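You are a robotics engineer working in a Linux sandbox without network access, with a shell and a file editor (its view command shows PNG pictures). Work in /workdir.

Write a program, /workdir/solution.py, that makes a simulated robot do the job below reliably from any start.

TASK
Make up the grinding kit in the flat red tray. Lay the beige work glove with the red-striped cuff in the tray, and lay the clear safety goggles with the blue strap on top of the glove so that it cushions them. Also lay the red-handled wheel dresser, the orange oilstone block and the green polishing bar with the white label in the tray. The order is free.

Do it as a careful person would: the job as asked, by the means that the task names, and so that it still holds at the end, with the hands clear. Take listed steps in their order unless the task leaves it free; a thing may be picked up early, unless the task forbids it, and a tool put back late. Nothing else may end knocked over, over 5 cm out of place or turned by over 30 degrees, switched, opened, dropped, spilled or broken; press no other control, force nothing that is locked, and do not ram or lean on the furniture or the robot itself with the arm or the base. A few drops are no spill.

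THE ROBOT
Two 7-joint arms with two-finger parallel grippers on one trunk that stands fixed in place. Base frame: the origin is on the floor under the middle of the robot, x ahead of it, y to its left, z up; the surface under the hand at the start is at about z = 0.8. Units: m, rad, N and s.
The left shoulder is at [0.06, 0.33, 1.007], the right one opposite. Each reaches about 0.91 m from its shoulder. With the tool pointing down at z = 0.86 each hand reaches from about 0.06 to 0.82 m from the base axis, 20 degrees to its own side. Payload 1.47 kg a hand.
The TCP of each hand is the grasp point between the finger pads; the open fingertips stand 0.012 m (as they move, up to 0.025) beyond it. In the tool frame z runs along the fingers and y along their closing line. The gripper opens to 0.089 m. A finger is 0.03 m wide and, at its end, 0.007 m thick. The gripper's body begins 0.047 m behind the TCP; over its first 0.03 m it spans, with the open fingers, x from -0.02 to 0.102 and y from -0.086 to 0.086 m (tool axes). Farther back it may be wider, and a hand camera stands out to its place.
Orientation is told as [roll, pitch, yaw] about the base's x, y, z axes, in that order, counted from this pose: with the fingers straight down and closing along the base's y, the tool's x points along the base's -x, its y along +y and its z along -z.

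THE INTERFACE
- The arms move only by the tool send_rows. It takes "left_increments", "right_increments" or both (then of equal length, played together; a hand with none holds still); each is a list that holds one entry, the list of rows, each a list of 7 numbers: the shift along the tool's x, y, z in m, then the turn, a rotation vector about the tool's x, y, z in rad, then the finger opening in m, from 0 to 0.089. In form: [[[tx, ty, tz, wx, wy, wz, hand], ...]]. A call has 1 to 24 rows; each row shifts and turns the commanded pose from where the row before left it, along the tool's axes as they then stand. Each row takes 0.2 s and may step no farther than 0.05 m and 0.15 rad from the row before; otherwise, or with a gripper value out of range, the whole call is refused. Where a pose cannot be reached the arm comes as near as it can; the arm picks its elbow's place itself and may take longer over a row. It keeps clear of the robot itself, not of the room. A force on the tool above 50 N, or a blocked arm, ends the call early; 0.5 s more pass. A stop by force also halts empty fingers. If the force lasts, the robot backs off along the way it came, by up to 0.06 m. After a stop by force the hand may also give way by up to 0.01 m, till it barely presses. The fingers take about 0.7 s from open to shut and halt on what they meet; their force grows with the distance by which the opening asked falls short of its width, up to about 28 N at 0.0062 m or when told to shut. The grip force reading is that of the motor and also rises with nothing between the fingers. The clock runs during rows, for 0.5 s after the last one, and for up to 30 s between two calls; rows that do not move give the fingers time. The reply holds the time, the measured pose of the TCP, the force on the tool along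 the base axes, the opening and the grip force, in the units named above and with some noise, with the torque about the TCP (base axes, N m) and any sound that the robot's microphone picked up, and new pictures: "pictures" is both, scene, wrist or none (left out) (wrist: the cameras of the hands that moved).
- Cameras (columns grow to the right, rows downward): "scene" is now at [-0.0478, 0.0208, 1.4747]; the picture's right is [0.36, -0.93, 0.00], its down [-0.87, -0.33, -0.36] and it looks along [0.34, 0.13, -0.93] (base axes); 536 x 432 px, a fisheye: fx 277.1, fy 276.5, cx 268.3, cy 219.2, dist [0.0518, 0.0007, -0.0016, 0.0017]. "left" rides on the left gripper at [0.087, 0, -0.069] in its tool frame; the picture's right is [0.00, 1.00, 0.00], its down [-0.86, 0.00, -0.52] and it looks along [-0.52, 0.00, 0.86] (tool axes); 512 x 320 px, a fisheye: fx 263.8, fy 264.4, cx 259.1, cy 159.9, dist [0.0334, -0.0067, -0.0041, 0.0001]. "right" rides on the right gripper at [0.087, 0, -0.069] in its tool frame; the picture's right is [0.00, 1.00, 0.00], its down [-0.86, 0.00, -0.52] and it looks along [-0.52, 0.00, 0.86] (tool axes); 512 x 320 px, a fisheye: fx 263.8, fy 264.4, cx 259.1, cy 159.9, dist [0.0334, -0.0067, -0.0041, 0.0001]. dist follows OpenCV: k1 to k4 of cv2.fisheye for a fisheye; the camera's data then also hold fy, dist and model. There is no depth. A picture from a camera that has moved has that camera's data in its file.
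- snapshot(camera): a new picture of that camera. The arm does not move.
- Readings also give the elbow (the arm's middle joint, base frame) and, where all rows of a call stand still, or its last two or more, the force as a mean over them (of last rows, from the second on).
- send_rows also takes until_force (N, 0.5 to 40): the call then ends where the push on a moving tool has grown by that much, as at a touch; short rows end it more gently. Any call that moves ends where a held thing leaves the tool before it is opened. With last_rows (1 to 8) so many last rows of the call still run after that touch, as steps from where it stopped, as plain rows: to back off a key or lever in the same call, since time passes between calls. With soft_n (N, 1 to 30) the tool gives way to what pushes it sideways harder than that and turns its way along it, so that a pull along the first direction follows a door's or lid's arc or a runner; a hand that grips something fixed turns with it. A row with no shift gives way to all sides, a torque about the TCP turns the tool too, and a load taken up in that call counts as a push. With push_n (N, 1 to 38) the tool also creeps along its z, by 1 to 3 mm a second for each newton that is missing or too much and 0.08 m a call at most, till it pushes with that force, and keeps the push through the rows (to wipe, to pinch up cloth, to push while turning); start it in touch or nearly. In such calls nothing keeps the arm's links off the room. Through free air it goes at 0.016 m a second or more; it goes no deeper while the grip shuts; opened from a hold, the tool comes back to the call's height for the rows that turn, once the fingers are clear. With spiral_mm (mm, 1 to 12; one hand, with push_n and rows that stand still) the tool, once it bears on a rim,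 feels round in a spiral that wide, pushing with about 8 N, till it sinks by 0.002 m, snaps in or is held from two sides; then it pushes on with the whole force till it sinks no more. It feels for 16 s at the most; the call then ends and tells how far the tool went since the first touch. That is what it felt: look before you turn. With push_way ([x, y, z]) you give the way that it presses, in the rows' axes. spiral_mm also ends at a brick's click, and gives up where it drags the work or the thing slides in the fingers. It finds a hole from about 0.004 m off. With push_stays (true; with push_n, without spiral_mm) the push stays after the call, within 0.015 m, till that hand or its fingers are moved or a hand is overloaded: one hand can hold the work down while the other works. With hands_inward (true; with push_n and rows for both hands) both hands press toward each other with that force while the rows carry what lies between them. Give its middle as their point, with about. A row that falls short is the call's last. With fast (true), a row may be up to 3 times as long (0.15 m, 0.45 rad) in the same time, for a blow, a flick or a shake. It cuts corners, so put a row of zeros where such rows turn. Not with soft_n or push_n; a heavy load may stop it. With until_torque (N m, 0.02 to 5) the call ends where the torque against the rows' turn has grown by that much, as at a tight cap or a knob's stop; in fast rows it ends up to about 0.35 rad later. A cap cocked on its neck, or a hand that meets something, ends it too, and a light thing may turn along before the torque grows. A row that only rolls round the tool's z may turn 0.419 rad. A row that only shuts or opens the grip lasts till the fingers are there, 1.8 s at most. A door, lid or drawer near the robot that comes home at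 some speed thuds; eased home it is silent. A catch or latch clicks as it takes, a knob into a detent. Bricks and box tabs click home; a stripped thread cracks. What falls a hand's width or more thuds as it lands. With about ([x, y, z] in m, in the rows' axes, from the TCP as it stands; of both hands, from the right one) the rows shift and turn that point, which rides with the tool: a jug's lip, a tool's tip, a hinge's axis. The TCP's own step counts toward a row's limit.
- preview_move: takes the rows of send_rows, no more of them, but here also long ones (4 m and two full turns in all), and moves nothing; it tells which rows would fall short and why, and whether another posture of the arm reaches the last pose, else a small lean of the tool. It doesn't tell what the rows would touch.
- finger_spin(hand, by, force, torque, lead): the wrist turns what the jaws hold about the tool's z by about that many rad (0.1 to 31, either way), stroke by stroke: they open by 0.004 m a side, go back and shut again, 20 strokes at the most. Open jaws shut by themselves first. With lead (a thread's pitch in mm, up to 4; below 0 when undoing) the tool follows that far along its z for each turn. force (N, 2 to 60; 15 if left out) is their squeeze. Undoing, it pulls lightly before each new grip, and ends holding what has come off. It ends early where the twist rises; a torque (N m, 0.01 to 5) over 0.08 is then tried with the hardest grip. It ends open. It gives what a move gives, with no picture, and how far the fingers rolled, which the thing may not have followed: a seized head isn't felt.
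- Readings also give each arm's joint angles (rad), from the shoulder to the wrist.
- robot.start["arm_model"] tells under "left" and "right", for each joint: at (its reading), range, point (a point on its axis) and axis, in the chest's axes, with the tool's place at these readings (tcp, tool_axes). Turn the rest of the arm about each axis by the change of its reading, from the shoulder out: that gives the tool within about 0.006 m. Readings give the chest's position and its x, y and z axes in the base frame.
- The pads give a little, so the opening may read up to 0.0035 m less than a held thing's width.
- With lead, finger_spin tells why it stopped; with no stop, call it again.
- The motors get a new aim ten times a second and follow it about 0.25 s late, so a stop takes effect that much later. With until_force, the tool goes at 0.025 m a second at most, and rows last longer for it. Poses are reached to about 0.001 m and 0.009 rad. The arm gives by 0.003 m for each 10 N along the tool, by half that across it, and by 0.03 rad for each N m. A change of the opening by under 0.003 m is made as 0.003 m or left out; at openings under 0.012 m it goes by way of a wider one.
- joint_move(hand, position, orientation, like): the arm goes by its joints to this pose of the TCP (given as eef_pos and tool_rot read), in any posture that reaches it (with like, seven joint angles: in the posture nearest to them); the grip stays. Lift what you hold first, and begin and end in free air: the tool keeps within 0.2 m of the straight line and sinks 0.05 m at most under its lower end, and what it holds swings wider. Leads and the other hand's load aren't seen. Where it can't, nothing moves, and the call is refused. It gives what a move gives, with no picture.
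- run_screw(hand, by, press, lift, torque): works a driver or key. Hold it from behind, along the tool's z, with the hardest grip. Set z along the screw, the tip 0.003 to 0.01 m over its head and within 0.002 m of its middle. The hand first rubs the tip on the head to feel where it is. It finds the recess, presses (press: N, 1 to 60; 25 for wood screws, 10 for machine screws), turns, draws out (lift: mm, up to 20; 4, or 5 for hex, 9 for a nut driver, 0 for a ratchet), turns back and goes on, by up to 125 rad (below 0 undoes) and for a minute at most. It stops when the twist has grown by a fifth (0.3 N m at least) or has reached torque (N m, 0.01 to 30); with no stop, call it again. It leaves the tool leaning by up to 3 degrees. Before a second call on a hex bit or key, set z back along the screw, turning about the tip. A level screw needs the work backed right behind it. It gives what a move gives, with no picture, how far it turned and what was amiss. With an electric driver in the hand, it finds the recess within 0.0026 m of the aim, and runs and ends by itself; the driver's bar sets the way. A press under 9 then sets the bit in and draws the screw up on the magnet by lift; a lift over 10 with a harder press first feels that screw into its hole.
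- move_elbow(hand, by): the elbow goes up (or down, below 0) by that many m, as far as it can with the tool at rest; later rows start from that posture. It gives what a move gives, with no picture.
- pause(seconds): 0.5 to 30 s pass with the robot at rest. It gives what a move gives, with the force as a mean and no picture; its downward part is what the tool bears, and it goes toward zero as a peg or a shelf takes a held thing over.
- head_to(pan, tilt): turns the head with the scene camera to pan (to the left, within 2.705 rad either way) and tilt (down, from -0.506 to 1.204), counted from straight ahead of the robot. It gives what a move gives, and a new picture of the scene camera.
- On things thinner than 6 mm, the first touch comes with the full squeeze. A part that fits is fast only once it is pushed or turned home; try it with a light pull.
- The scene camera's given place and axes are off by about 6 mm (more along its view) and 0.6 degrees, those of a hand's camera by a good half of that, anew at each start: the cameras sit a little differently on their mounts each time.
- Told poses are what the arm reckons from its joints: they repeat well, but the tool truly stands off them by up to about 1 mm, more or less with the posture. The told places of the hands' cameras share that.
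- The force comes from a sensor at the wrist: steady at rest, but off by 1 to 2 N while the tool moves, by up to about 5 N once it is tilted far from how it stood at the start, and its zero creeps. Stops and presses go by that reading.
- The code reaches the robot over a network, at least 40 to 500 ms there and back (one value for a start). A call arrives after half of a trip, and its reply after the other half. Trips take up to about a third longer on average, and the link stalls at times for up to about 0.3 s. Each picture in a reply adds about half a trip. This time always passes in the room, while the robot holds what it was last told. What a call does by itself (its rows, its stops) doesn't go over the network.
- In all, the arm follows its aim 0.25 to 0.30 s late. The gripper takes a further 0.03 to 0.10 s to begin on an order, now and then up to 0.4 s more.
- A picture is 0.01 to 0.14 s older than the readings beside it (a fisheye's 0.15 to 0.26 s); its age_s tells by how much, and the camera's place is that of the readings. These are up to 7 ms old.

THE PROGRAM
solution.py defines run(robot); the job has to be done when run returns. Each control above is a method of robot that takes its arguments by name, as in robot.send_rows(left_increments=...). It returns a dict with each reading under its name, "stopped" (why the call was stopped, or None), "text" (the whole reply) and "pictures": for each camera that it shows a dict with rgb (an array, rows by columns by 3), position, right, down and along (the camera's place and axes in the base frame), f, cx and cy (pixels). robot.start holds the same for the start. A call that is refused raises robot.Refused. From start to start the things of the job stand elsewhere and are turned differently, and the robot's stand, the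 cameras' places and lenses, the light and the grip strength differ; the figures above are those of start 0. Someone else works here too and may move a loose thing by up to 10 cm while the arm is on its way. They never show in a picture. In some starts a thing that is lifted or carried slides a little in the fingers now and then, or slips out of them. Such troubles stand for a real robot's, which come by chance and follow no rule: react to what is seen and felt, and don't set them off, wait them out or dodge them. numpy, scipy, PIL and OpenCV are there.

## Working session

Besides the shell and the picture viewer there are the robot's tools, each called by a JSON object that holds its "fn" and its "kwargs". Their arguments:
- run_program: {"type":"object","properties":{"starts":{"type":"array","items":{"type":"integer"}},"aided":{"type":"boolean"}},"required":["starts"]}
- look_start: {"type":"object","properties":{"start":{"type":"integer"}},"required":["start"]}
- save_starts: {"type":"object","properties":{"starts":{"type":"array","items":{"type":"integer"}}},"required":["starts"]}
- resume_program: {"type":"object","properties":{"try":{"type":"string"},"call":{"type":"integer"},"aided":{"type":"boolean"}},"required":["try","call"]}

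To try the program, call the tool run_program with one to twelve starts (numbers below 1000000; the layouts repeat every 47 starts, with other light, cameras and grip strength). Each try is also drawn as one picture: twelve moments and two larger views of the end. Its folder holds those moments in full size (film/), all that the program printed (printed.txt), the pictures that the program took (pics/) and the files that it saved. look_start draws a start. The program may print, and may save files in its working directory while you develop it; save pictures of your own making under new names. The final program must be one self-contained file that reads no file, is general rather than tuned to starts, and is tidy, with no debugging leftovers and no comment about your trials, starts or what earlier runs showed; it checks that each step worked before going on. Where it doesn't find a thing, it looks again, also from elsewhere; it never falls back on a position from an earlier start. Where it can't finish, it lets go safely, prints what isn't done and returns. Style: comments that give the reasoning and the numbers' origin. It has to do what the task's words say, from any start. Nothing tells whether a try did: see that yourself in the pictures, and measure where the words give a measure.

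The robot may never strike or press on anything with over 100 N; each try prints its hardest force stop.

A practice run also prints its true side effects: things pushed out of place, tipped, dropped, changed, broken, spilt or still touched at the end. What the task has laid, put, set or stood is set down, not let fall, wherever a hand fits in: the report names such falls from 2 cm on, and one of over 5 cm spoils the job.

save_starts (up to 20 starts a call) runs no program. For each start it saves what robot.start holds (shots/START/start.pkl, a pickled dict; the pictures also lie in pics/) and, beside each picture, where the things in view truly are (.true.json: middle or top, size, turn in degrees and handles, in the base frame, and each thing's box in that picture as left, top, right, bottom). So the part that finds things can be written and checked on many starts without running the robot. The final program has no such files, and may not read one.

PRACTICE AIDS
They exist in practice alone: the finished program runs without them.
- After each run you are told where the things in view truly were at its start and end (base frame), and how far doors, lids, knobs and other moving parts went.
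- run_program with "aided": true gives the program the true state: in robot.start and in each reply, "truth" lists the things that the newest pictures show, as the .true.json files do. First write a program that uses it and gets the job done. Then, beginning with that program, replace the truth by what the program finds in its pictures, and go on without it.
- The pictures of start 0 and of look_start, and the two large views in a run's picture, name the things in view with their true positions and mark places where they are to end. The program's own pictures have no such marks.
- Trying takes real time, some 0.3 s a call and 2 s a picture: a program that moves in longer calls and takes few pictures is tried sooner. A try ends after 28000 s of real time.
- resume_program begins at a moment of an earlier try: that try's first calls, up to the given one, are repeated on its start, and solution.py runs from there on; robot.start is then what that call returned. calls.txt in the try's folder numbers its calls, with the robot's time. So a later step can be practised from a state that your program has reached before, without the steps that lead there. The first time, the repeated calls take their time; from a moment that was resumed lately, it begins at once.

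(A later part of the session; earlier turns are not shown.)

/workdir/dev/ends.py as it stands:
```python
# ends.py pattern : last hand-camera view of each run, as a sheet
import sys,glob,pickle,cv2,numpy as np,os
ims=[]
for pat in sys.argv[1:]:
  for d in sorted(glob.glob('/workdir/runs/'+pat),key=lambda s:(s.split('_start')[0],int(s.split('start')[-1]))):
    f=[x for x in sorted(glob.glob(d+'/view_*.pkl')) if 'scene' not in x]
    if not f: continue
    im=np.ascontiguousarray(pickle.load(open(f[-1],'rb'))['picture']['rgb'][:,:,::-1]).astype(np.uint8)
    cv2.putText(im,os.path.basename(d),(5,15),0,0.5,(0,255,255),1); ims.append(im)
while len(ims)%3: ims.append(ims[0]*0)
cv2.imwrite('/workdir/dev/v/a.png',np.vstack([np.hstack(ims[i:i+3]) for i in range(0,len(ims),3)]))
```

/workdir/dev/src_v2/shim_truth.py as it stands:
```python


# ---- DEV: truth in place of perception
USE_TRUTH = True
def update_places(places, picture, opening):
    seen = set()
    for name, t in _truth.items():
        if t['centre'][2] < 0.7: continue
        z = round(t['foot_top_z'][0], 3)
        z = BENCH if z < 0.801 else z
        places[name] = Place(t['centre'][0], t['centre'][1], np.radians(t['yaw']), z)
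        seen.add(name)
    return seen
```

{"fn": "run_program", "kwargs": {"starts": [94,95,96,97,98,99,100,101,102,103,104,105]}}

```text
start 94: the program ran to its end; ended at 293 s after 135 calls; force stops 0; side effects: none; picture: runs/040_start94/film.png
truly, at the start (base frame, m): work gloves middle [0.363, 0.539, 0.813], turned -88.0 degrees; tray top [0.49, 0.048, 0.802], turned 150.0 degrees; safety goggles middle [0.667, 0.585, 0.837], turned -85.0 degrees; wheel dresser middle [0.37, -0.283, 0.812], turned -146.0 degrees; oilstone middle [0.736, -0.239, 0.81], turned 0.0 degrees; polishing bar middle [0.616, 0.376, 0.815], turned -163.0 degrees; red tray middle [0.49, 0.048, 0.812], turned 150.0 degrees; spindle oil aerosol can middle [0.6, 0.83, 0.92], turned 60.0 degrees
truly, at the end (base frame, m): work gloves middle [0.474, 0.119, 0.816], turned -31.0 degrees; tray top [0.49, 0.048, 0.802], turned 150.0 degrees; safety goggles middle [0.475, 0.113, 0.866], turned -122.0 degrees; wheel dresser middle [0.363, 0.018, 0.815], turned -30.0 degrees; oilstone middle [0.618, -0.016, 0.813], turned 60.0 degrees; polishing bar middle [0.519, -0.075, 0.818], turned 150.0 degrees
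The kit is made up.

start 95: the program ran to its end; ended at 344 s after 165 calls; force stops 0; side effects: none; picture: runs/040_start95/film.png
truly, at the start (base frame, m): work gloves middle [0.457, 0.437, 0.813], turned 53.0 degrees; tray top [0.676, -0.052, 0.802], turned 10.0 degrees; safety goggles middle [0.768, 0.412, 0.837], turned 74.0 degrees; wheel dresser middle [0.532, -0.34, 0.812], turned 11.0 degrees; oilstone middle [0.772, -0.309, 0.81], turned 173.0 degrees; polishing bar middle [0.685, 0.196, 0.815], turned -26.0 degrees; red tray middle [0.676, -0.052, 0.812], turned 10.0 degrees
truly, at the end (base frame, m): work gloves middle [0.707, -0.007, 0.816], turned -173.0 degrees; tray top [0.676, -0.052, 0.802], turned 10.0 degrees; safety goggles middle [0.713, -0.008, 0.866], turned -83.0 degrees; wheel dresser middle [0.727, -0.137, 0.818], turned 10.0 degrees; oilstone middle [0.574, -0.162, 0.813], turned -170.0 degrees; polishing bar middle [0.523, -0.016, 0.818], turned -80.0 degrees
Setback: the stone slipped out of the fingers
Setback: the dresser slipped out of the fingers
The kit is made up.

start 96: the program ran to its end; ended at 343 s after 178 calls; force stops 0; side effects: none; picture: runs/040_start96/film.png
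truly, at the start (base frame, m): work gloves middle [0.503, 0.3, 0.813], turned 50.0 degrees; tray top [0.623, -0.16, 0.802], turned -90.0 degrees; safety goggles middle [0.797, 0.354, 0.837], turned -8.0 degrees; wheel dresser middle [0.425, -0.455, 0.812], turned 175.0 degrees; oilstone middle [0.842, -0.445, 0.81], turned 103.0 degrees; polishing bar middle [0.725, 0.148, 0.815], turned 84.0 degrees; red tray middle [0.623, -0.16, 0.812], turned -90.0 degrees
truly, at the end (base frame, m): work gloves middle [0.665, -0.108, 0.816], turned 87.0 degrees; tray top [0.623, -0.16, 0.802], turned -90.0 degrees; safety goggles middle [0.675, -0.115, 0.866], turned -35.0 degrees; wheel dresser middle [0.667, -0.305, 0.815], turned -180.0 degrees; oilstone middle [0.535, -0.255, 0.813], turned 89.0 degrees; polishing bar middle [0.534, -0.042, 0.818], turned 90.0 degrees
Setback: the glove slipped out of the fingers
The kit is made up.

start 97: the program ran to its end; ended at 398 s after 201 calls; force stops 0; side effects: none; picture: runs/040_start97/film.png
truly, at the start (base frame, m): work gloves middle [0.417, 0.233, 0.813], turned 174.0 degrees; tray top [0.568, -0.107, 0.802], turned -1.0 degrees; safety goggles middle [0.477, 0.438, 0.837], turned 23.0 degrees; wheel dresser middle [0.362, -0.338, 0.812], turned -168.0 degrees; oilstone middle [0.814, -0.398, 0.81], turned 107.0 degrees; polishing bar middle [0.721, 0.214, 0.815], turned 168.0 degrees; red tray middle [0.568, -0.107, 0.812], turned -1.0 degrees
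truly, at the end (base frame, m): work gloves middle [0.501, -0.13, 0.816], turned -175.0 degrees; tray top [0.568, -0.108, 0.802], turned -1.0 degrees; safety goggles middle [0.509, -0.13, 0.866], turned -102.0 degrees; wheel dresser middle [0.666, -0.205, 0.815], turned -176.0 degrees; oilstone middle [0.712, -0.073, 0.813], turned -91.0 degrees; polishing bar middle [0.473, -0.236, 0.818], turned 179.0 degrees
Setback: the bar slipped out of the fingers
Setback: the stone slipped out of the fingers
The kit is made up.

start 98: the program ran to its end; ended at 449 s after 201 calls; force stops 0; side effects: none; picture: runs/040_start98/film.png
truly, at the start (base frame, m): work gloves middle [0.46, 0.264, 0.813], turned 18.0 degrees; tray top [0.541, -0.133, 0.802], turned -76.0 degrees; safety goggles middle [0.771, 0.514, 0.837], turned 81.0 degrees; wheel dresser middle [0.434, -0.471, 0.812], turned -4.0 degrees; oilstone middle [0.841, -0.443, 0.81], turned -103.0 degrees; polishing bar middle [0.766, 0.297, 0.815], turned -61.0 degrees; red tray middle [0.541, -0.133, 0.812], turned -76.0 degrees
truly, at the end (base frame, m): work gloves middle [0.484, -0.091, 0.816], turned 102.0 degrees; tray top [0.541, -0.133, 0.802], turned -76.0 degrees; safety goggles middle [0.49, -0.093, 0.866], turned 11.0 degrees; wheel dresser middle [0.551, -0.279, 0.815], turned 15.0 degrees; oilstone middle [0.639, -0.17, 0.813], turned -68.0 degrees; polishing bar middle [0.608, -0.031, 0.818], turned -77.0 degrees
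Setback: the glove slipped out of the fingers
Setback: the glove slipped out of the fingers
Setback: the dresser slipped out of the fingers
The kit is made up.

start 99: the program ran to its end; ended at 330 s after 137 calls; force stops 0; side effects: none; picture: runs/040_start99/film.png
truly, at the start (base frame, m): work gloves middle [0.463, 0.413, 0.813], turned -74.0 degrees; tray top [0.688, -0.1, 0.802], turned -88.0 degrees; safety goggles middle [0.814, 0.489, 0.837], turned -146.0 degrees; wheel dresser middle [0.634, -0.362, 0.812], turned 13.0 degrees; oilstone middle [0.758, -0.37, 0.81], turned 90.0 degrees; polishing bar middle [0.764, 0.196, 0.815], turned 115.0 degrees; red tray middle [0.688, -0.1, 0.812], turned -88.0 degrees
truly, at the end (base frame, m): work gloves middle [0.728, -0.047, 0.816], turned 92.0 degrees; tray top [0.688, -0.1, 0.802], turned -88.0 degrees; safety goggles middle [0.737, -0.057, 0.866], turned -174.0 degrees; wheel dresser middle [0.744, -0.247, 0.815], turned 1.0 degrees; oilstone middle [0.603, -0.219, 0.813], turned 92.0 degrees; polishing bar middle [0.595, -0.045, 0.818], turned 92.0 degrees
The kit is made up.

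start 100: the program ran to its end; ended at 339 s after 139 calls; force stops 0; side effects: none; picture: runs/040_start100/film.png
truly, at the start (base frame, m): work gloves middle [0.43, 0.329, 0.813], turned 76.0 degrees; tray top [0.516, -0.146, 0.802], turned 2.0 degrees; safety goggles middle [0.803, 0.307, 0.837], turned 50.0 degrees; wheel dresser middle [0.568, -0.406, 0.812], turned 148.0 degrees; oilstone middle [0.83, -0.21, 0.81], turned -109.0 degrees; polishing bar middle [0.812, 0.076, 0.815], turned 117.0 degrees; red tray middle [0.516, -0.146, 0.812], turned 2.0 degrees
truly, at the end (base frame, m): work gloves middle [0.469, -0.093, 0.816], turned 1.0 degrees; tray top [0.516, -0.146, 0.802], turned 2.0 degrees; safety goggles middle [0.462, -0.106, 0.866], turned -90.0 degrees; wheel dresser middle [0.626, -0.234, 0.815], turned -178.0 degrees; oilstone middle [0.658, -0.088, 0.813], turned -88.0 degrees; polishing bar middle [0.463, -0.236, 0.818], turned -179.0 degrees
The kit is made up.

start 101: the program ran to its end; ended at 316 s after 140 calls; force stops 0; side effects: none; picture: runs/040_start101/film.png
truly, at the start (base frame, m): work gloves middle [0.513, 0.222, 0.813], turned -16.0 degrees; tray top [0.622, -0.083, 0.802], turned -176.0 degrees; safety goggles middle [0.711, 0.463, 0.837], turned -42.0 degrees; wheel dresser middle [0.644, -0.412, 0.812], turned 27.0 degrees; oilstone middle [0.805, -0.403, 0.81], turned -117.0 degrees; polishing bar middle [0.878, 0.152, 0.815], turned -132.0 degrees; red tray middle [0.622, -0.083, 0.812], turned -176.0 degrees
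truly, at the end (base frame, m): work gloves middle [0.658, -0.043, 0.816], turned -179.0 degrees; tray top [0.622, -0.083, 0.802], turned -176.0 degrees; safety goggles middle [0.666, -0.033, 0.866], turned -89.0 degrees; wheel dresser middle [0.686, -0.167, 0.815], turned 4.0 degrees; oilstone middle [0.473, -0.032, 0.813], turned -85.0 degrees; polishing bar middle [0.525, -0.183, 0.818], turned -175.0 degrees
The kit is made up.

start 102: the program ran to its end; ended at 335 s after 145 calls; force stops 0; side effects: none; picture: runs/040_start102/film.png
truly, at the start (base frame, m): work gloves middle [0.475, 0.135, 0.813], turned 156.0 degrees; tray top [0.562, -0.214, 0.802], turned 89.0 degrees; safety goggles middle [0.679, 0.436, 0.837], turned 81.0 degrees; wheel dresser middle [0.325, -0.349, 0.812], turned 99.0 degrees; oilstone middle [0.823, -0.297, 0.81], turned -100.0 degrees; polishing bar middle [0.771, 0.048, 0.815], turned -104.0 degrees; red tray middle [0.562, -0.214, 0.812], turned 89.0 degrees
truly, at the end (base frame, m): work gloves middle [0.509, -0.153, 0.816], turned 88.0 degrees; tray top [0.562, -0.214, 0.802], turned 89.0 degrees; safety goggles middle [0.519, -0.162, 0.866], turned -2.0 degrees; wheel dresser middle [0.641, -0.32, 0.815], turned 90.0 degrees; oilstone middle [0.652, -0.165, 0.813], turned -88.0 degrees; polishing bar middle [0.51, -0.359, 0.818], turned -179.0 degrees
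The kit is made up.

start 103: the program ran to its end; ended at 376 s after 158 calls; force stops 0; side effects: none; picture: runs/040_start103/film.png
truly, at the start (base frame, m): work gloves middle [0.531, 0.381, 0.813], turned 3.0 degrees; tray top [0.766, -0.077, 0.802], turned 9.0 degrees; safety goggles middle [0.777, 0.593, 0.837], turned -179.0 degrees; wheel dresser middle [0.461, -0.331, 0.812], turned 157.0 degrees; oilstone middle [0.766, -0.355, 0.81], turned -47.0 degrees; polishing bar middle [0.744, 0.265, 0.815], turned -98.0 degrees
truly, at the end (base frame, m): work gloves middle [0.795, -0.035, 0.816], turned -176.0 degrees; tray top [0.766, -0.077, 0.802], turned 9.0 degrees; safety goggles middle [0.775, -0.039, 0.866], turned 141.0 degrees; wheel dresser middle [0.742, -0.171, 0.815], turned -172.0 degrees; oilstone middle [0.626, -0.175, 0.813], turned -82.0 degrees; polishing bar middle [0.612, -0.035, 0.818], turned -82.0 degrees
Setback: the stone slipped out of the fingers
The kit is made up.

start 104: the program ran to its end; ended at 310 s after 142 calls; force stops 0; side effects: none; picture: runs/040_start104/film.png
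truly, at the start (base frame, m): work gloves middle [0.539, 0.402, 0.813], turned 94.0 degrees; tray top [0.612, -0.069, 0.802], turned 176.0 degrees; safety goggles middle [0.818, 0.453, 0.837], turned -119.0 degrees; wheel dresser middle [0.604, -0.298, 0.812], turned 170.0 degrees; oilstone middle [0.81, -0.323, 0.81], turned 170.0 degrees; polishing bar middle [0.715, 0.236, 0.815], turned -110.0 degrees; red tray middle [0.612, -0.069, 0.812], turned 176.0 degrees
truly, at the end (base frame, m): work gloves middle [0.66, -0.03, 0.816], turned 174.0 degrees; tray top [0.612, -0.069, 0.802], turned 176.0 degrees; safety goggles middle [0.672, -0.026, 0.866], turned -108.0 degrees; wheel dresser middle [0.699, -0.167, 0.815], turned 176.0 degrees; oilstone middle [0.475, -0.002, 0.813], turned -94.0 degrees; polishing bar middle [0.488, -0.151, 0.818], turned 176.0 degrees
The kit is made up.

start 105: the program ran to its end; ended at 277 s after 136 calls; force stops 0; side effects: none; picture: runs/040_start105/film.png
truly, at the start (base frame, m): work gloves middle [0.436, 0.367, 0.813], turned -104.0 degrees; tray top [0.742, -0.03, 0.802], turned 179.0 degrees; safety goggles middle [0.672, 0.591, 0.837], turned 69.0 degrees; wheel dresser middle [0.452, -0.169, 0.812], turned 113.0 degrees; oilstone middle [0.625, -0.337, 0.81], turned -1.0 degrees; polishing bar middle [0.642, 0.237, 0.815], turned 41.0 degrees
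truly, at the end (base frame, m): work gloves middle [0.782, 0.009, 0.816], turned 177.0 degrees; tray top [0.742, -0.03, 0.802], turned 179.0 degrees; safety goggles middle [0.791, 0.01, 0.866], turned -80.0 degrees; wheel dresser middle [0.786, -0.12, 0.815], turned 179.0 degrees; oilstone middle [0.62, -0.111, 0.813], turned -1.0 degrees; polishing bar middle [0.6, 0.04, 0.818], turned 89.0 degrees
The kit is made up.
```

View /workdir/runs/040_start98/film.png

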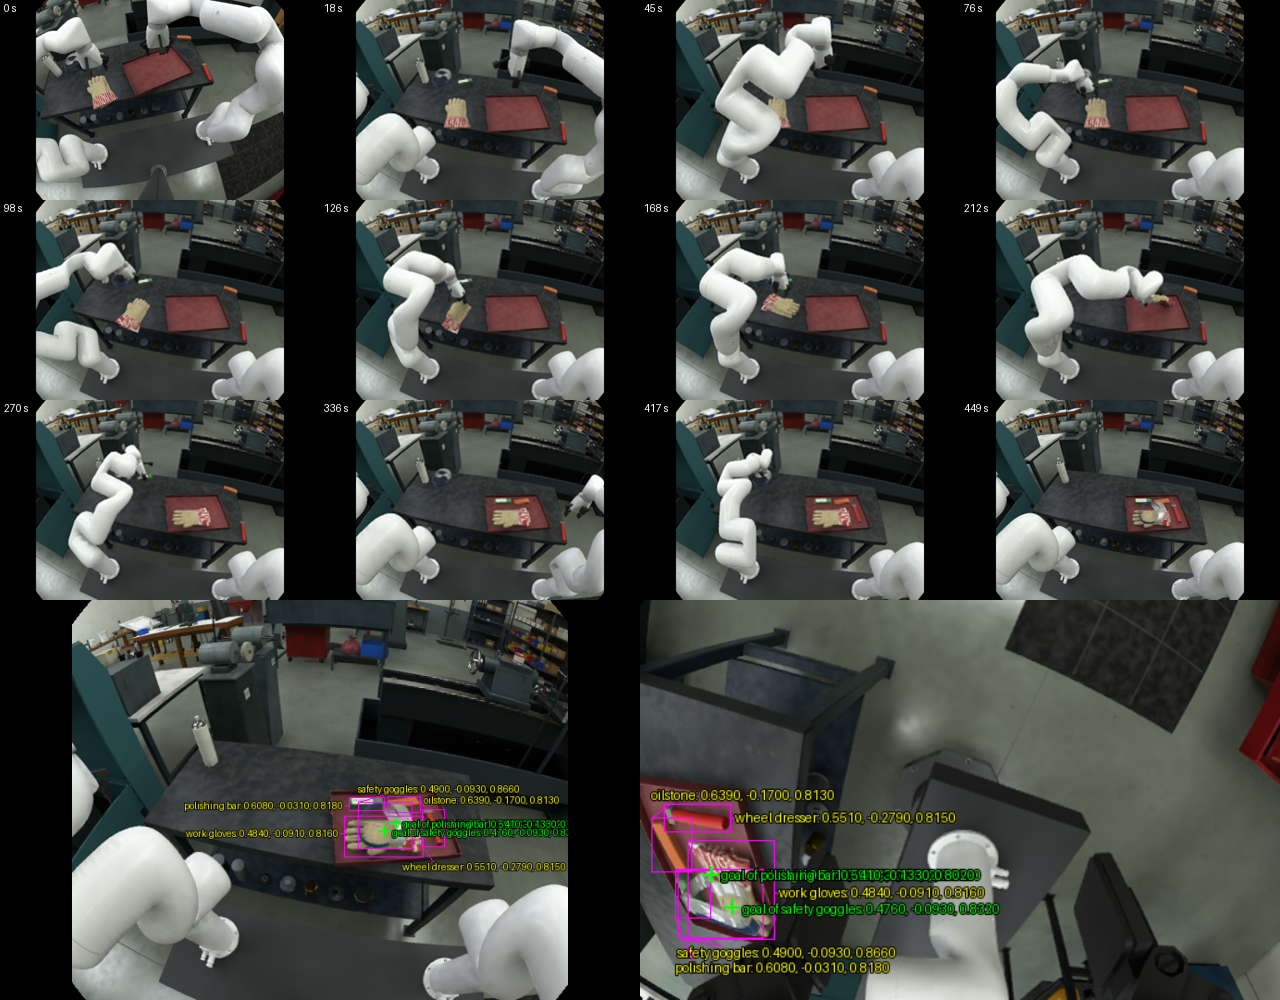

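{"fn": "run_program", "kwargs": {"starts": [20,21,22,23,24,25,26,27,28,29,30,31]}}

```text
start 20: the program ran to its end; ended at 284 s after 146 calls; force stops 0; side effects: none; picture: runs/041_start20/film.png
truly, at the start (base frame, m): work gloves middle [0.42, 0.251, 0.813], turned -5.0 degrees; tray top [0.577, -0.097, 0.802], turned 1.0 degrees; safety goggles middle [0.761, 0.544, 0.837], turned 71.0 degrees; wheel dresser middle [0.353, -0.355, 0.812], turned 26.0 degrees; oilstone middle [0.731, -0.293, 0.81], turned 4.0 degrees; polishing bar middle [0.727, 0.142, 0.815], turned -25.0 degrees; red tray middle [0.577, -0.097, 0.812], turned 1.0 degrees
truly, at the end (base frame, m): work gloves middle [0.618, -0.056, 0.816], turned 180.0 degrees; tray top [0.577, -0.097, 0.802], turned 1.0 degrees; safety goggles middle [0.628, -0.054, 0.866], turned -88.0 degrees; wheel dresser middle [0.689, -0.183, 0.815], turned 1.0 degrees; oilstone middle [0.52, -0.19, 0.813], turned 2.0 degrees; polishing bar middle [0.43, -0.085, 0.818], turned -89.0 degrees; spindle oil aerosol can middle [0.523, 0.72, 0.92], turned 60.0 degrees
The kit is made up.

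start 21: the program ran to its end; ended at 583 s after 282 calls; force stops 0; side effects: none; picture: runs/041_start21/film.png
truly, at the start (base frame, m): work gloves middle [0.601, 0.232, 0.813], turned 7.0 degrees; tray top [0.674, -0.079, 0.802], turned -2.0 degrees; safety goggles middle [0.752, 0.494, 0.837], turned 3.0 degrees; wheel dresser middle [0.502, -0.357, 0.812], turned -156.0 degrees; oilstone middle [0.817, -0.416, 0.81], turned -30.0 degrees; polishing bar middle [0.91, 0.253, 0.815], turned -40.0 degrees; red tray middle [0.674, -0.079, 0.812], turned -2.0 degrees
truly, at the end (base frame, m): work gloves middle [0.713, -0.042, 0.816], turned 176.0 degrees; tray top [0.674, -0.079, 0.802], turned -2.0 degrees; safety goggles middle [0.723, -0.041, 0.866], turned -80.0 degrees; wheel dresser middle [0.718, -0.171, 0.815], turned 178.0 degrees; oilstone middle [0.555, -0.163, 0.813], turned -2.0 degrees; polishing bar middle [0.534, -0.013, 0.818], turned -92.0 degrees
Setback: the glove slipped out of the fingers
Setback: the glove slipped out of the fingers
Setback: the bar slipped out of the fingers
The kit is made up.

start 22: the program ran to its end; ended at 290 s after 137 calls; force stops 0; side effects: none; picture: runs/041_start22/film.png
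truly, at the start (base frame, m): work gloves middle [0.441, 0.439, 0.813], turned -100.0 degrees; tray top [0.605, -0.144, 0.802], turned 7.0 degrees; safety goggles middle [0.762, 0.341, 0.837], turned 89.0 degrees; wheel dresser middle [0.443, -0.454, 0.812], turned 21.0 degrees; oilstone middle [0.701, -0.384, 0.81], turned -15.0 degrees; polishing bar middle [0.605, 0.29, 0.815], turned -100.0 degrees; red tray middle [0.605, -0.144, 0.812], turned 7.0 degrees
truly, at the end (base frame, m): work gloves middle [0.64, -0.099, 0.816], turned -176.0 degrees; tray top [0.605, -0.144, 0.802], turned 7.0 degrees; safety goggles middle [0.645, -0.099, 0.866], turned -88.0 degrees; wheel dresser middle [0.701, -0.222, 0.815], turned 7.0 degrees; oilstone middle [0.496, -0.25, 0.813], turned 7.0 degrees; polishing bar middle [0.455, -0.1, 0.818], turned -83.0 degrees
The kit is made up.

start 23: the program ran to its end; ended at 323 s after 149 calls; force stops 0; side effects: none; picture: runs/041_start23/film.png
truly, at the start (base frame, m): work gloves middle [0.526, 0.403, 0.813], turned 113.0 degrees; tray top [0.562, -0.016, 0.802], turned -6.0 degrees; safety goggles middle [0.796, 0.465, 0.837], turned -149.0 degrees; wheel dresser middle [0.463, -0.321, 0.812], turned 85.0 degrees; oilstone middle [0.807, -0.322, 0.81], turned -92.0 degrees; polishing bar middle [0.864, 0.198, 0.815], turned 78.0 degrees; red tray middle [0.562, -0.016, 0.812], turned -6.0 degrees
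truly, at the end (base frame, m): work gloves middle [0.612, 0.019, 0.816], turned 172.0 degrees; tray top [0.562, -0.016, 0.802], turned -6.0 degrees; safety goggles middle [0.62, 0.027, 0.866], turned -93.0 degrees; wheel dresser middle [0.457, -0.096, 0.815], turned 174.0 degrees; oilstone middle [0.42, 0.028, 0.813], turned -95.0 degrees; polishing bar middle [0.675, -0.116, 0.818], turned 1.0 degrees
Setback: the stone slipped out of the fingers
The kit is made up.

start 24: the program ran to its end; ended at 301 s after 137 calls; force stops 0; side effects: none; picture: runs/041_start24/film.png
truly, at the start (base frame, m): work gloves middle [0.566, 0.494, 0.813], turned -99.0 degrees; tray top [0.73, -0.05, 0.802], turned -88.0 degrees; safety goggles middle [0.812, 0.406, 0.837], turned 174.0 degrees; wheel dresser middle [0.604, -0.343, 0.812], turned -43.0 degrees; oilstone middle [0.766, -0.352, 0.81], turned -81.0 degrees; polishing bar middle [0.69, 0.243, 0.815], turned -111.0 degrees
truly, at the end (base frame, m): work gloves middle [0.77, 0.006, 0.816], turned 91.0 degrees; tray top [0.73, -0.05, 0.802], turned -88.0 degrees; safety goggles middle [0.781, -0.002, 0.866], turned -177.0 degrees; wheel dresser middle [0.641, -0.09, 0.815], turned -88.0 degrees; oilstone middle [0.743, -0.193, 0.813], turned 2.0 degrees; polishing bar middle [0.635, 0.069, 0.818], turned -88.0 degrees
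The kit is made up.

start 25: the program ran to its end; ended at 318 s after 163 calls; force stops 0; side effects: none; picture: runs/041_start25/film.png
truly, at the start (base frame, m): work gloves middle [0.493, 0.443, 0.813], turned 96.0 degrees; tray top [0.757, 0.039, 0.802], turned -104.0 degrees; safety goggles middle [0.793, 0.575, 0.837], turned -95.0 degrees; wheel dresser middle [0.562, -0.334, 0.812], turned 175.0 degrees; oilstone middle [0.79, -0.307, 0.81], turned 114.0 degrees; polishing bar middle [0.845, 0.403, 0.815], turned -57.0 degrees; red tray middle [0.757, 0.039, 0.812], turned -104.0 degrees
truly, at the end (base frame, m): work gloves middle [0.81, 0.077, 0.816], turned 75.0 degrees; tray top [0.757, 0.039, 0.802], turned -104.0 degrees; safety goggles middle [0.821, 0.072, 0.866], turned 173.0 degrees; wheel dresser middle [0.652, -0.009, 0.815], turned -104.0 degrees; oilstone middle [0.751, -0.108, 0.813], turned 165.0 degrees; polishing bar middle [0.698, 0.159, 0.818], turned -105.0 degrees
Setback: the stone slipped out of the fingers
The kit is made up.

start 26: the program ran to its end; ended at 369 s after 151 calls; force stops 0; side effects: none; picture: runs/041_start26/film.png
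truly, at the start (base frame, m): work gloves middle [0.536, 0.259, 0.813], turned -2.0 degrees; tray top [0.746, -0.15, 0.802], turned -88.0 degrees; safety goggles middle [0.6, 0.477, 0.837], turned 158.0 degrees; wheel dresser middle [0.519, -0.322, 0.812], turned -88.0 degrees; oilstone middle [0.727, -0.463, 0.81], turned 147.0 degrees; polishing bar middle [0.792, 0.206, 0.815], turned 95.0 degrees; red tray middle [0.746, -0.15, 0.812], turned -88.0 degrees
truly, at the end (base frame, m): work gloves middle [0.788, -0.092, 0.816], turned 92.0 degrees; tray top [0.746, -0.15, 0.802], turned -88.0 degrees; safety goggles middle [0.799, -0.077, 0.866], turned 171.0 degrees; wheel dresser middle [0.658, -0.189, 0.815], turned -88.0 degrees; oilstone middle [0.757, -0.295, 0.813], turned -178.0 degrees; polishing bar middle [0.653, -0.031, 0.818], turned 91.0 degrees
The kit is made up.

start 27: the program ran to its end; ended at 340 s after 144 calls; force stops 0; side effects: none; picture: runs/041_start27/film.png
truly, at the start (base frame, m): work gloves middle [0.459, 0.388, 0.813], turned 28.0 degrees; tray top [0.636, 0.009, 0.802], turned -92.0 degrees; safety goggles middle [0.743, 0.521, 0.837], turned 175.0 degrees; wheel dresser middle [0.362, -0.222, 0.812], turned -42.0 degrees; oilstone middle [0.755, -0.322, 0.81], turned 12.0 degrees; polishing bar middle [0.714, 0.352, 0.815], turned 20.0 degrees; red tray middle [0.636, 0.009, 0.812], turned -92.0 degrees
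truly, at the end (base frame, m): work gloves middle [0.68, -0.041, 0.816], turned 86.0 degrees; tray top [0.636, 0.009, 0.802], turned -92.0 degrees; safety goggles middle [0.686, -0.05, 0.866], turned 179.0 degrees; wheel dresser middle [0.542, -0.088, 0.815], turned -92.0 degrees; oilstone middle [0.557, 0.105, 0.813], turned 88.0 degrees; polishing bar middle [0.686, 0.149, 0.818], turned -2.0 degrees
The kit is made up.

start 28: the program ran to its end; ended at 279 s after 143 calls; force stops 0; side effects: none; picture: runs/041_start28/film.png
truly, at the start (base frame, m): work gloves middle [0.467, 0.437, 0.813], turned 177.0 degrees; tray top [0.709, -0.1, 0.802], turned -88.0 degrees; safety goggles middle [0.77, 0.36, 0.837], turned 116.0 degrees; wheel dresser middle [0.444, -0.151, 0.812], turned -66.0 degrees; oilstone middle [0.798, -0.404, 0.81], turned 4.0 degrees; polishing bar middle [0.738, 0.172, 0.815], turned -153.0 degrees; red tray middle [0.709, -0.1, 0.812], turned -88.0 degrees
truly, at the end (base frame, m): work gloves middle [0.748, -0.042, 0.816], turned 91.0 degrees; tray top [0.709, -0.1, 0.802], turned -88.0 degrees; safety goggles middle [0.758, -0.051, 0.866], turned -173.0 degrees; wheel dresser middle [0.631, -0.202, 0.815], turned -88.0 degrees; oilstone middle [0.77, -0.245, 0.813], turned 1.0 degrees; polishing bar middle [0.613, 0.018, 0.818], turned -88.0 degrees
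The kit is made up.

start 29: the program ran to its end; ended at 327 s after 140 calls; force stops 0; side effects: none; picture: runs/041_start29/film.png
truly, at the start (base frame, m): work gloves middle [0.502, 0.295, 0.813], turned 172.0 degrees; tray top [0.527, -0.019, 0.802], turned 0.0 degrees; safety goggles middle [0.529, 0.577, 0.837], turned -83.0 degrees; wheel dresser middle [0.468, -0.295, 0.812], turned 103.0 degrees; oilstone middle [0.548, -0.345, 0.81], turned -85.0 degrees; polishing bar middle [0.776, 0.179, 0.815], turned -84.0 degrees; red tray middle [0.527, -0.019, 0.812], turned 0.0 degrees
truly, at the end (base frame, m): work gloves middle [0.57, -0.075, 0.816], turned 180.0 degrees; tray top [0.527, -0.019, 0.802], turned 0.0 degrees; safety goggles middle [0.577, -0.069, 0.866], turned -87.0 degrees; wheel dresser middle [0.573, 0.072, 0.815], turned -179.0 degrees; oilstone middle [0.409, 0.071, 0.813], turned 2.0 degrees; polishing bar middle [0.384, -0.066, 0.818], turned -90.0 degrees
The kit is made up.

start 30: the program ran to its end; ended at 282 s after 142 calls; force stops 0; side effects: none; picture: runs/041_start30/film.png
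truly, at the start (base frame, m): work gloves middle [0.511, 0.253, 0.813], turned 7.0 degrees; tray top [0.473, -0.072, 0.802], turned -90.0 degrees; safety goggles middle [0.542, 0.552, 0.837], turned 140.0 degrees; wheel dresser middle [0.403, -0.386, 0.812], turned 137.0 degrees; oilstone middle [0.669, -0.349, 0.81], turned 99.0 degrees; polishing bar middle [0.793, 0.383, 0.815], turned -74.0 degrees; red tray middle [0.473, -0.072, 0.812], turned -90.0 degrees
truly, at the end (base frame, m): work gloves middle [0.43, -0.027, 0.816], turned -90.0 degrees; tray top [0.473, -0.072, 0.802], turned -90.0 degrees; safety goggles middle [0.424, -0.02, 0.866], turned 4.0 degrees; wheel dresser middle [0.429, -0.217, 0.815], turned -179.0 degrees; oilstone middle [0.567, -0.189, 0.813], turned 90.0 degrees; polishing bar middle [0.563, 0.049, 0.818], turned -90.0 degrees
The kit is made up.

start 31: the program ran to its end; ended at 296 s after 135 calls; force stops 0; side effects: none; picture: runs/041_start31/film.png
truly, at the start (base frame, m): work gloves middle [0.444, 0.262, 0.813], turned 94.0 degrees; tray top [0.556, -0.15, 0.802], turned -88.0 degrees; safety goggles middle [0.818, 0.323, 0.837], turned 179.0 degrees; wheel dresser middle [0.565, -0.441, 0.812], turned 10.0 degrees; oilstone middle [0.788, -0.351, 0.81], turned 71.0 degrees; polishing bar middle [0.617, 0.262, 0.815], turned 75.0 degrees; red tray middle [0.556, -0.15, 0.812], turned -88.0 degrees
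truly, at the end (base frame, m): work gloves middle [0.502, -0.195, 0.816], turned 92.0 degrees; tray top [0.556, -0.15, 0.802], turned -88.0 degrees; safety goggles middle [0.514, -0.199, 0.866], turned -171.0 degrees; wheel dresser middle [0.64, -0.179, 0.815], turned 93.0 degrees; oilstone middle [0.639, -0.027, 0.813], turned 93.0 degrees; polishing bar middle [0.5, -0.009, 0.818], turned 2.0 degrees; spindle oil aerosol can middle [0.556, 0.67, 0.92], turned 60.0 degrees
The kit is made up.
```

```bash
cd /workdir; ls; ls dev dev/src; wc -l dev/src/*; cat dev/build.sh; python3 dev/ends.py '040_*' | tail -30; python3 dev/ends.py '041_*' | tail -30
```

```text
__pycache__
dev
pics
runs
shots
solution.py
start0
dev:
base.py
build.sh
cam.py
col.py
data.py
e1.py
e2.py
e3.py
e4.py
e5.py
e6.py
e7.py
e8.py
e9.py
ed.py
ends.py
ev.py
ev.sh
g.sh
g1.py
g2.py
gview.py
last.sh
lay.py
lg.sh
list.py
mock.py
mont.py
pr.sh
pv.py
src
src_v1
src_v2
sv.py
t10.py
t11.py
t12.py
t13.py
t14.py
t15.py
t16.py
t17.py
t18.py
t19.py
t2.py
t20.py
t21.py
t22.py
t23.py
t24.py
t25.py
t3.py
t4.py
t5.py
t6.py
t7.py
t8.py
t9.py
t_plan.py
v
x1.py
x10.py
x11.py
x12.py
x13.py
x14.py
x15.py
x16.py
x17.py
x18.py
x19.py
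x2.py
x20.py
x3.py
x4.py
x5.py
x6.py
x7.py
x8.py
x9.py
xs.py
xsec.py

dev/src:
a_base.py
b_see.py
c_plan.py
d_job.py
shim.py
shim_truth.py
  360 dev/src/a_base.py
  275 dev/src/b_see.py
  412 dev/src/c_plan.py
  538 dev/src/d_job.py
   80 dev/src/shim.py
   13 dev/src/shim_truth.py
 1678 total
cd /workdir/dev/src
case $1 in
 truth) cat a_base.py c_plan.py d_job.py shim.py shim_truth.py $2 > ../../solution.py;;
 log) cat a_base.py b_see.py c_plan.py d_job.py shim.py $2 > ../../solution.py;;
 final) cat a_base.py b_see.py c_plan.py d_job.py > ../../solution.py;;
esac
python3 -m py_compile ../../solution.py && wc -l ../../solution.py
```

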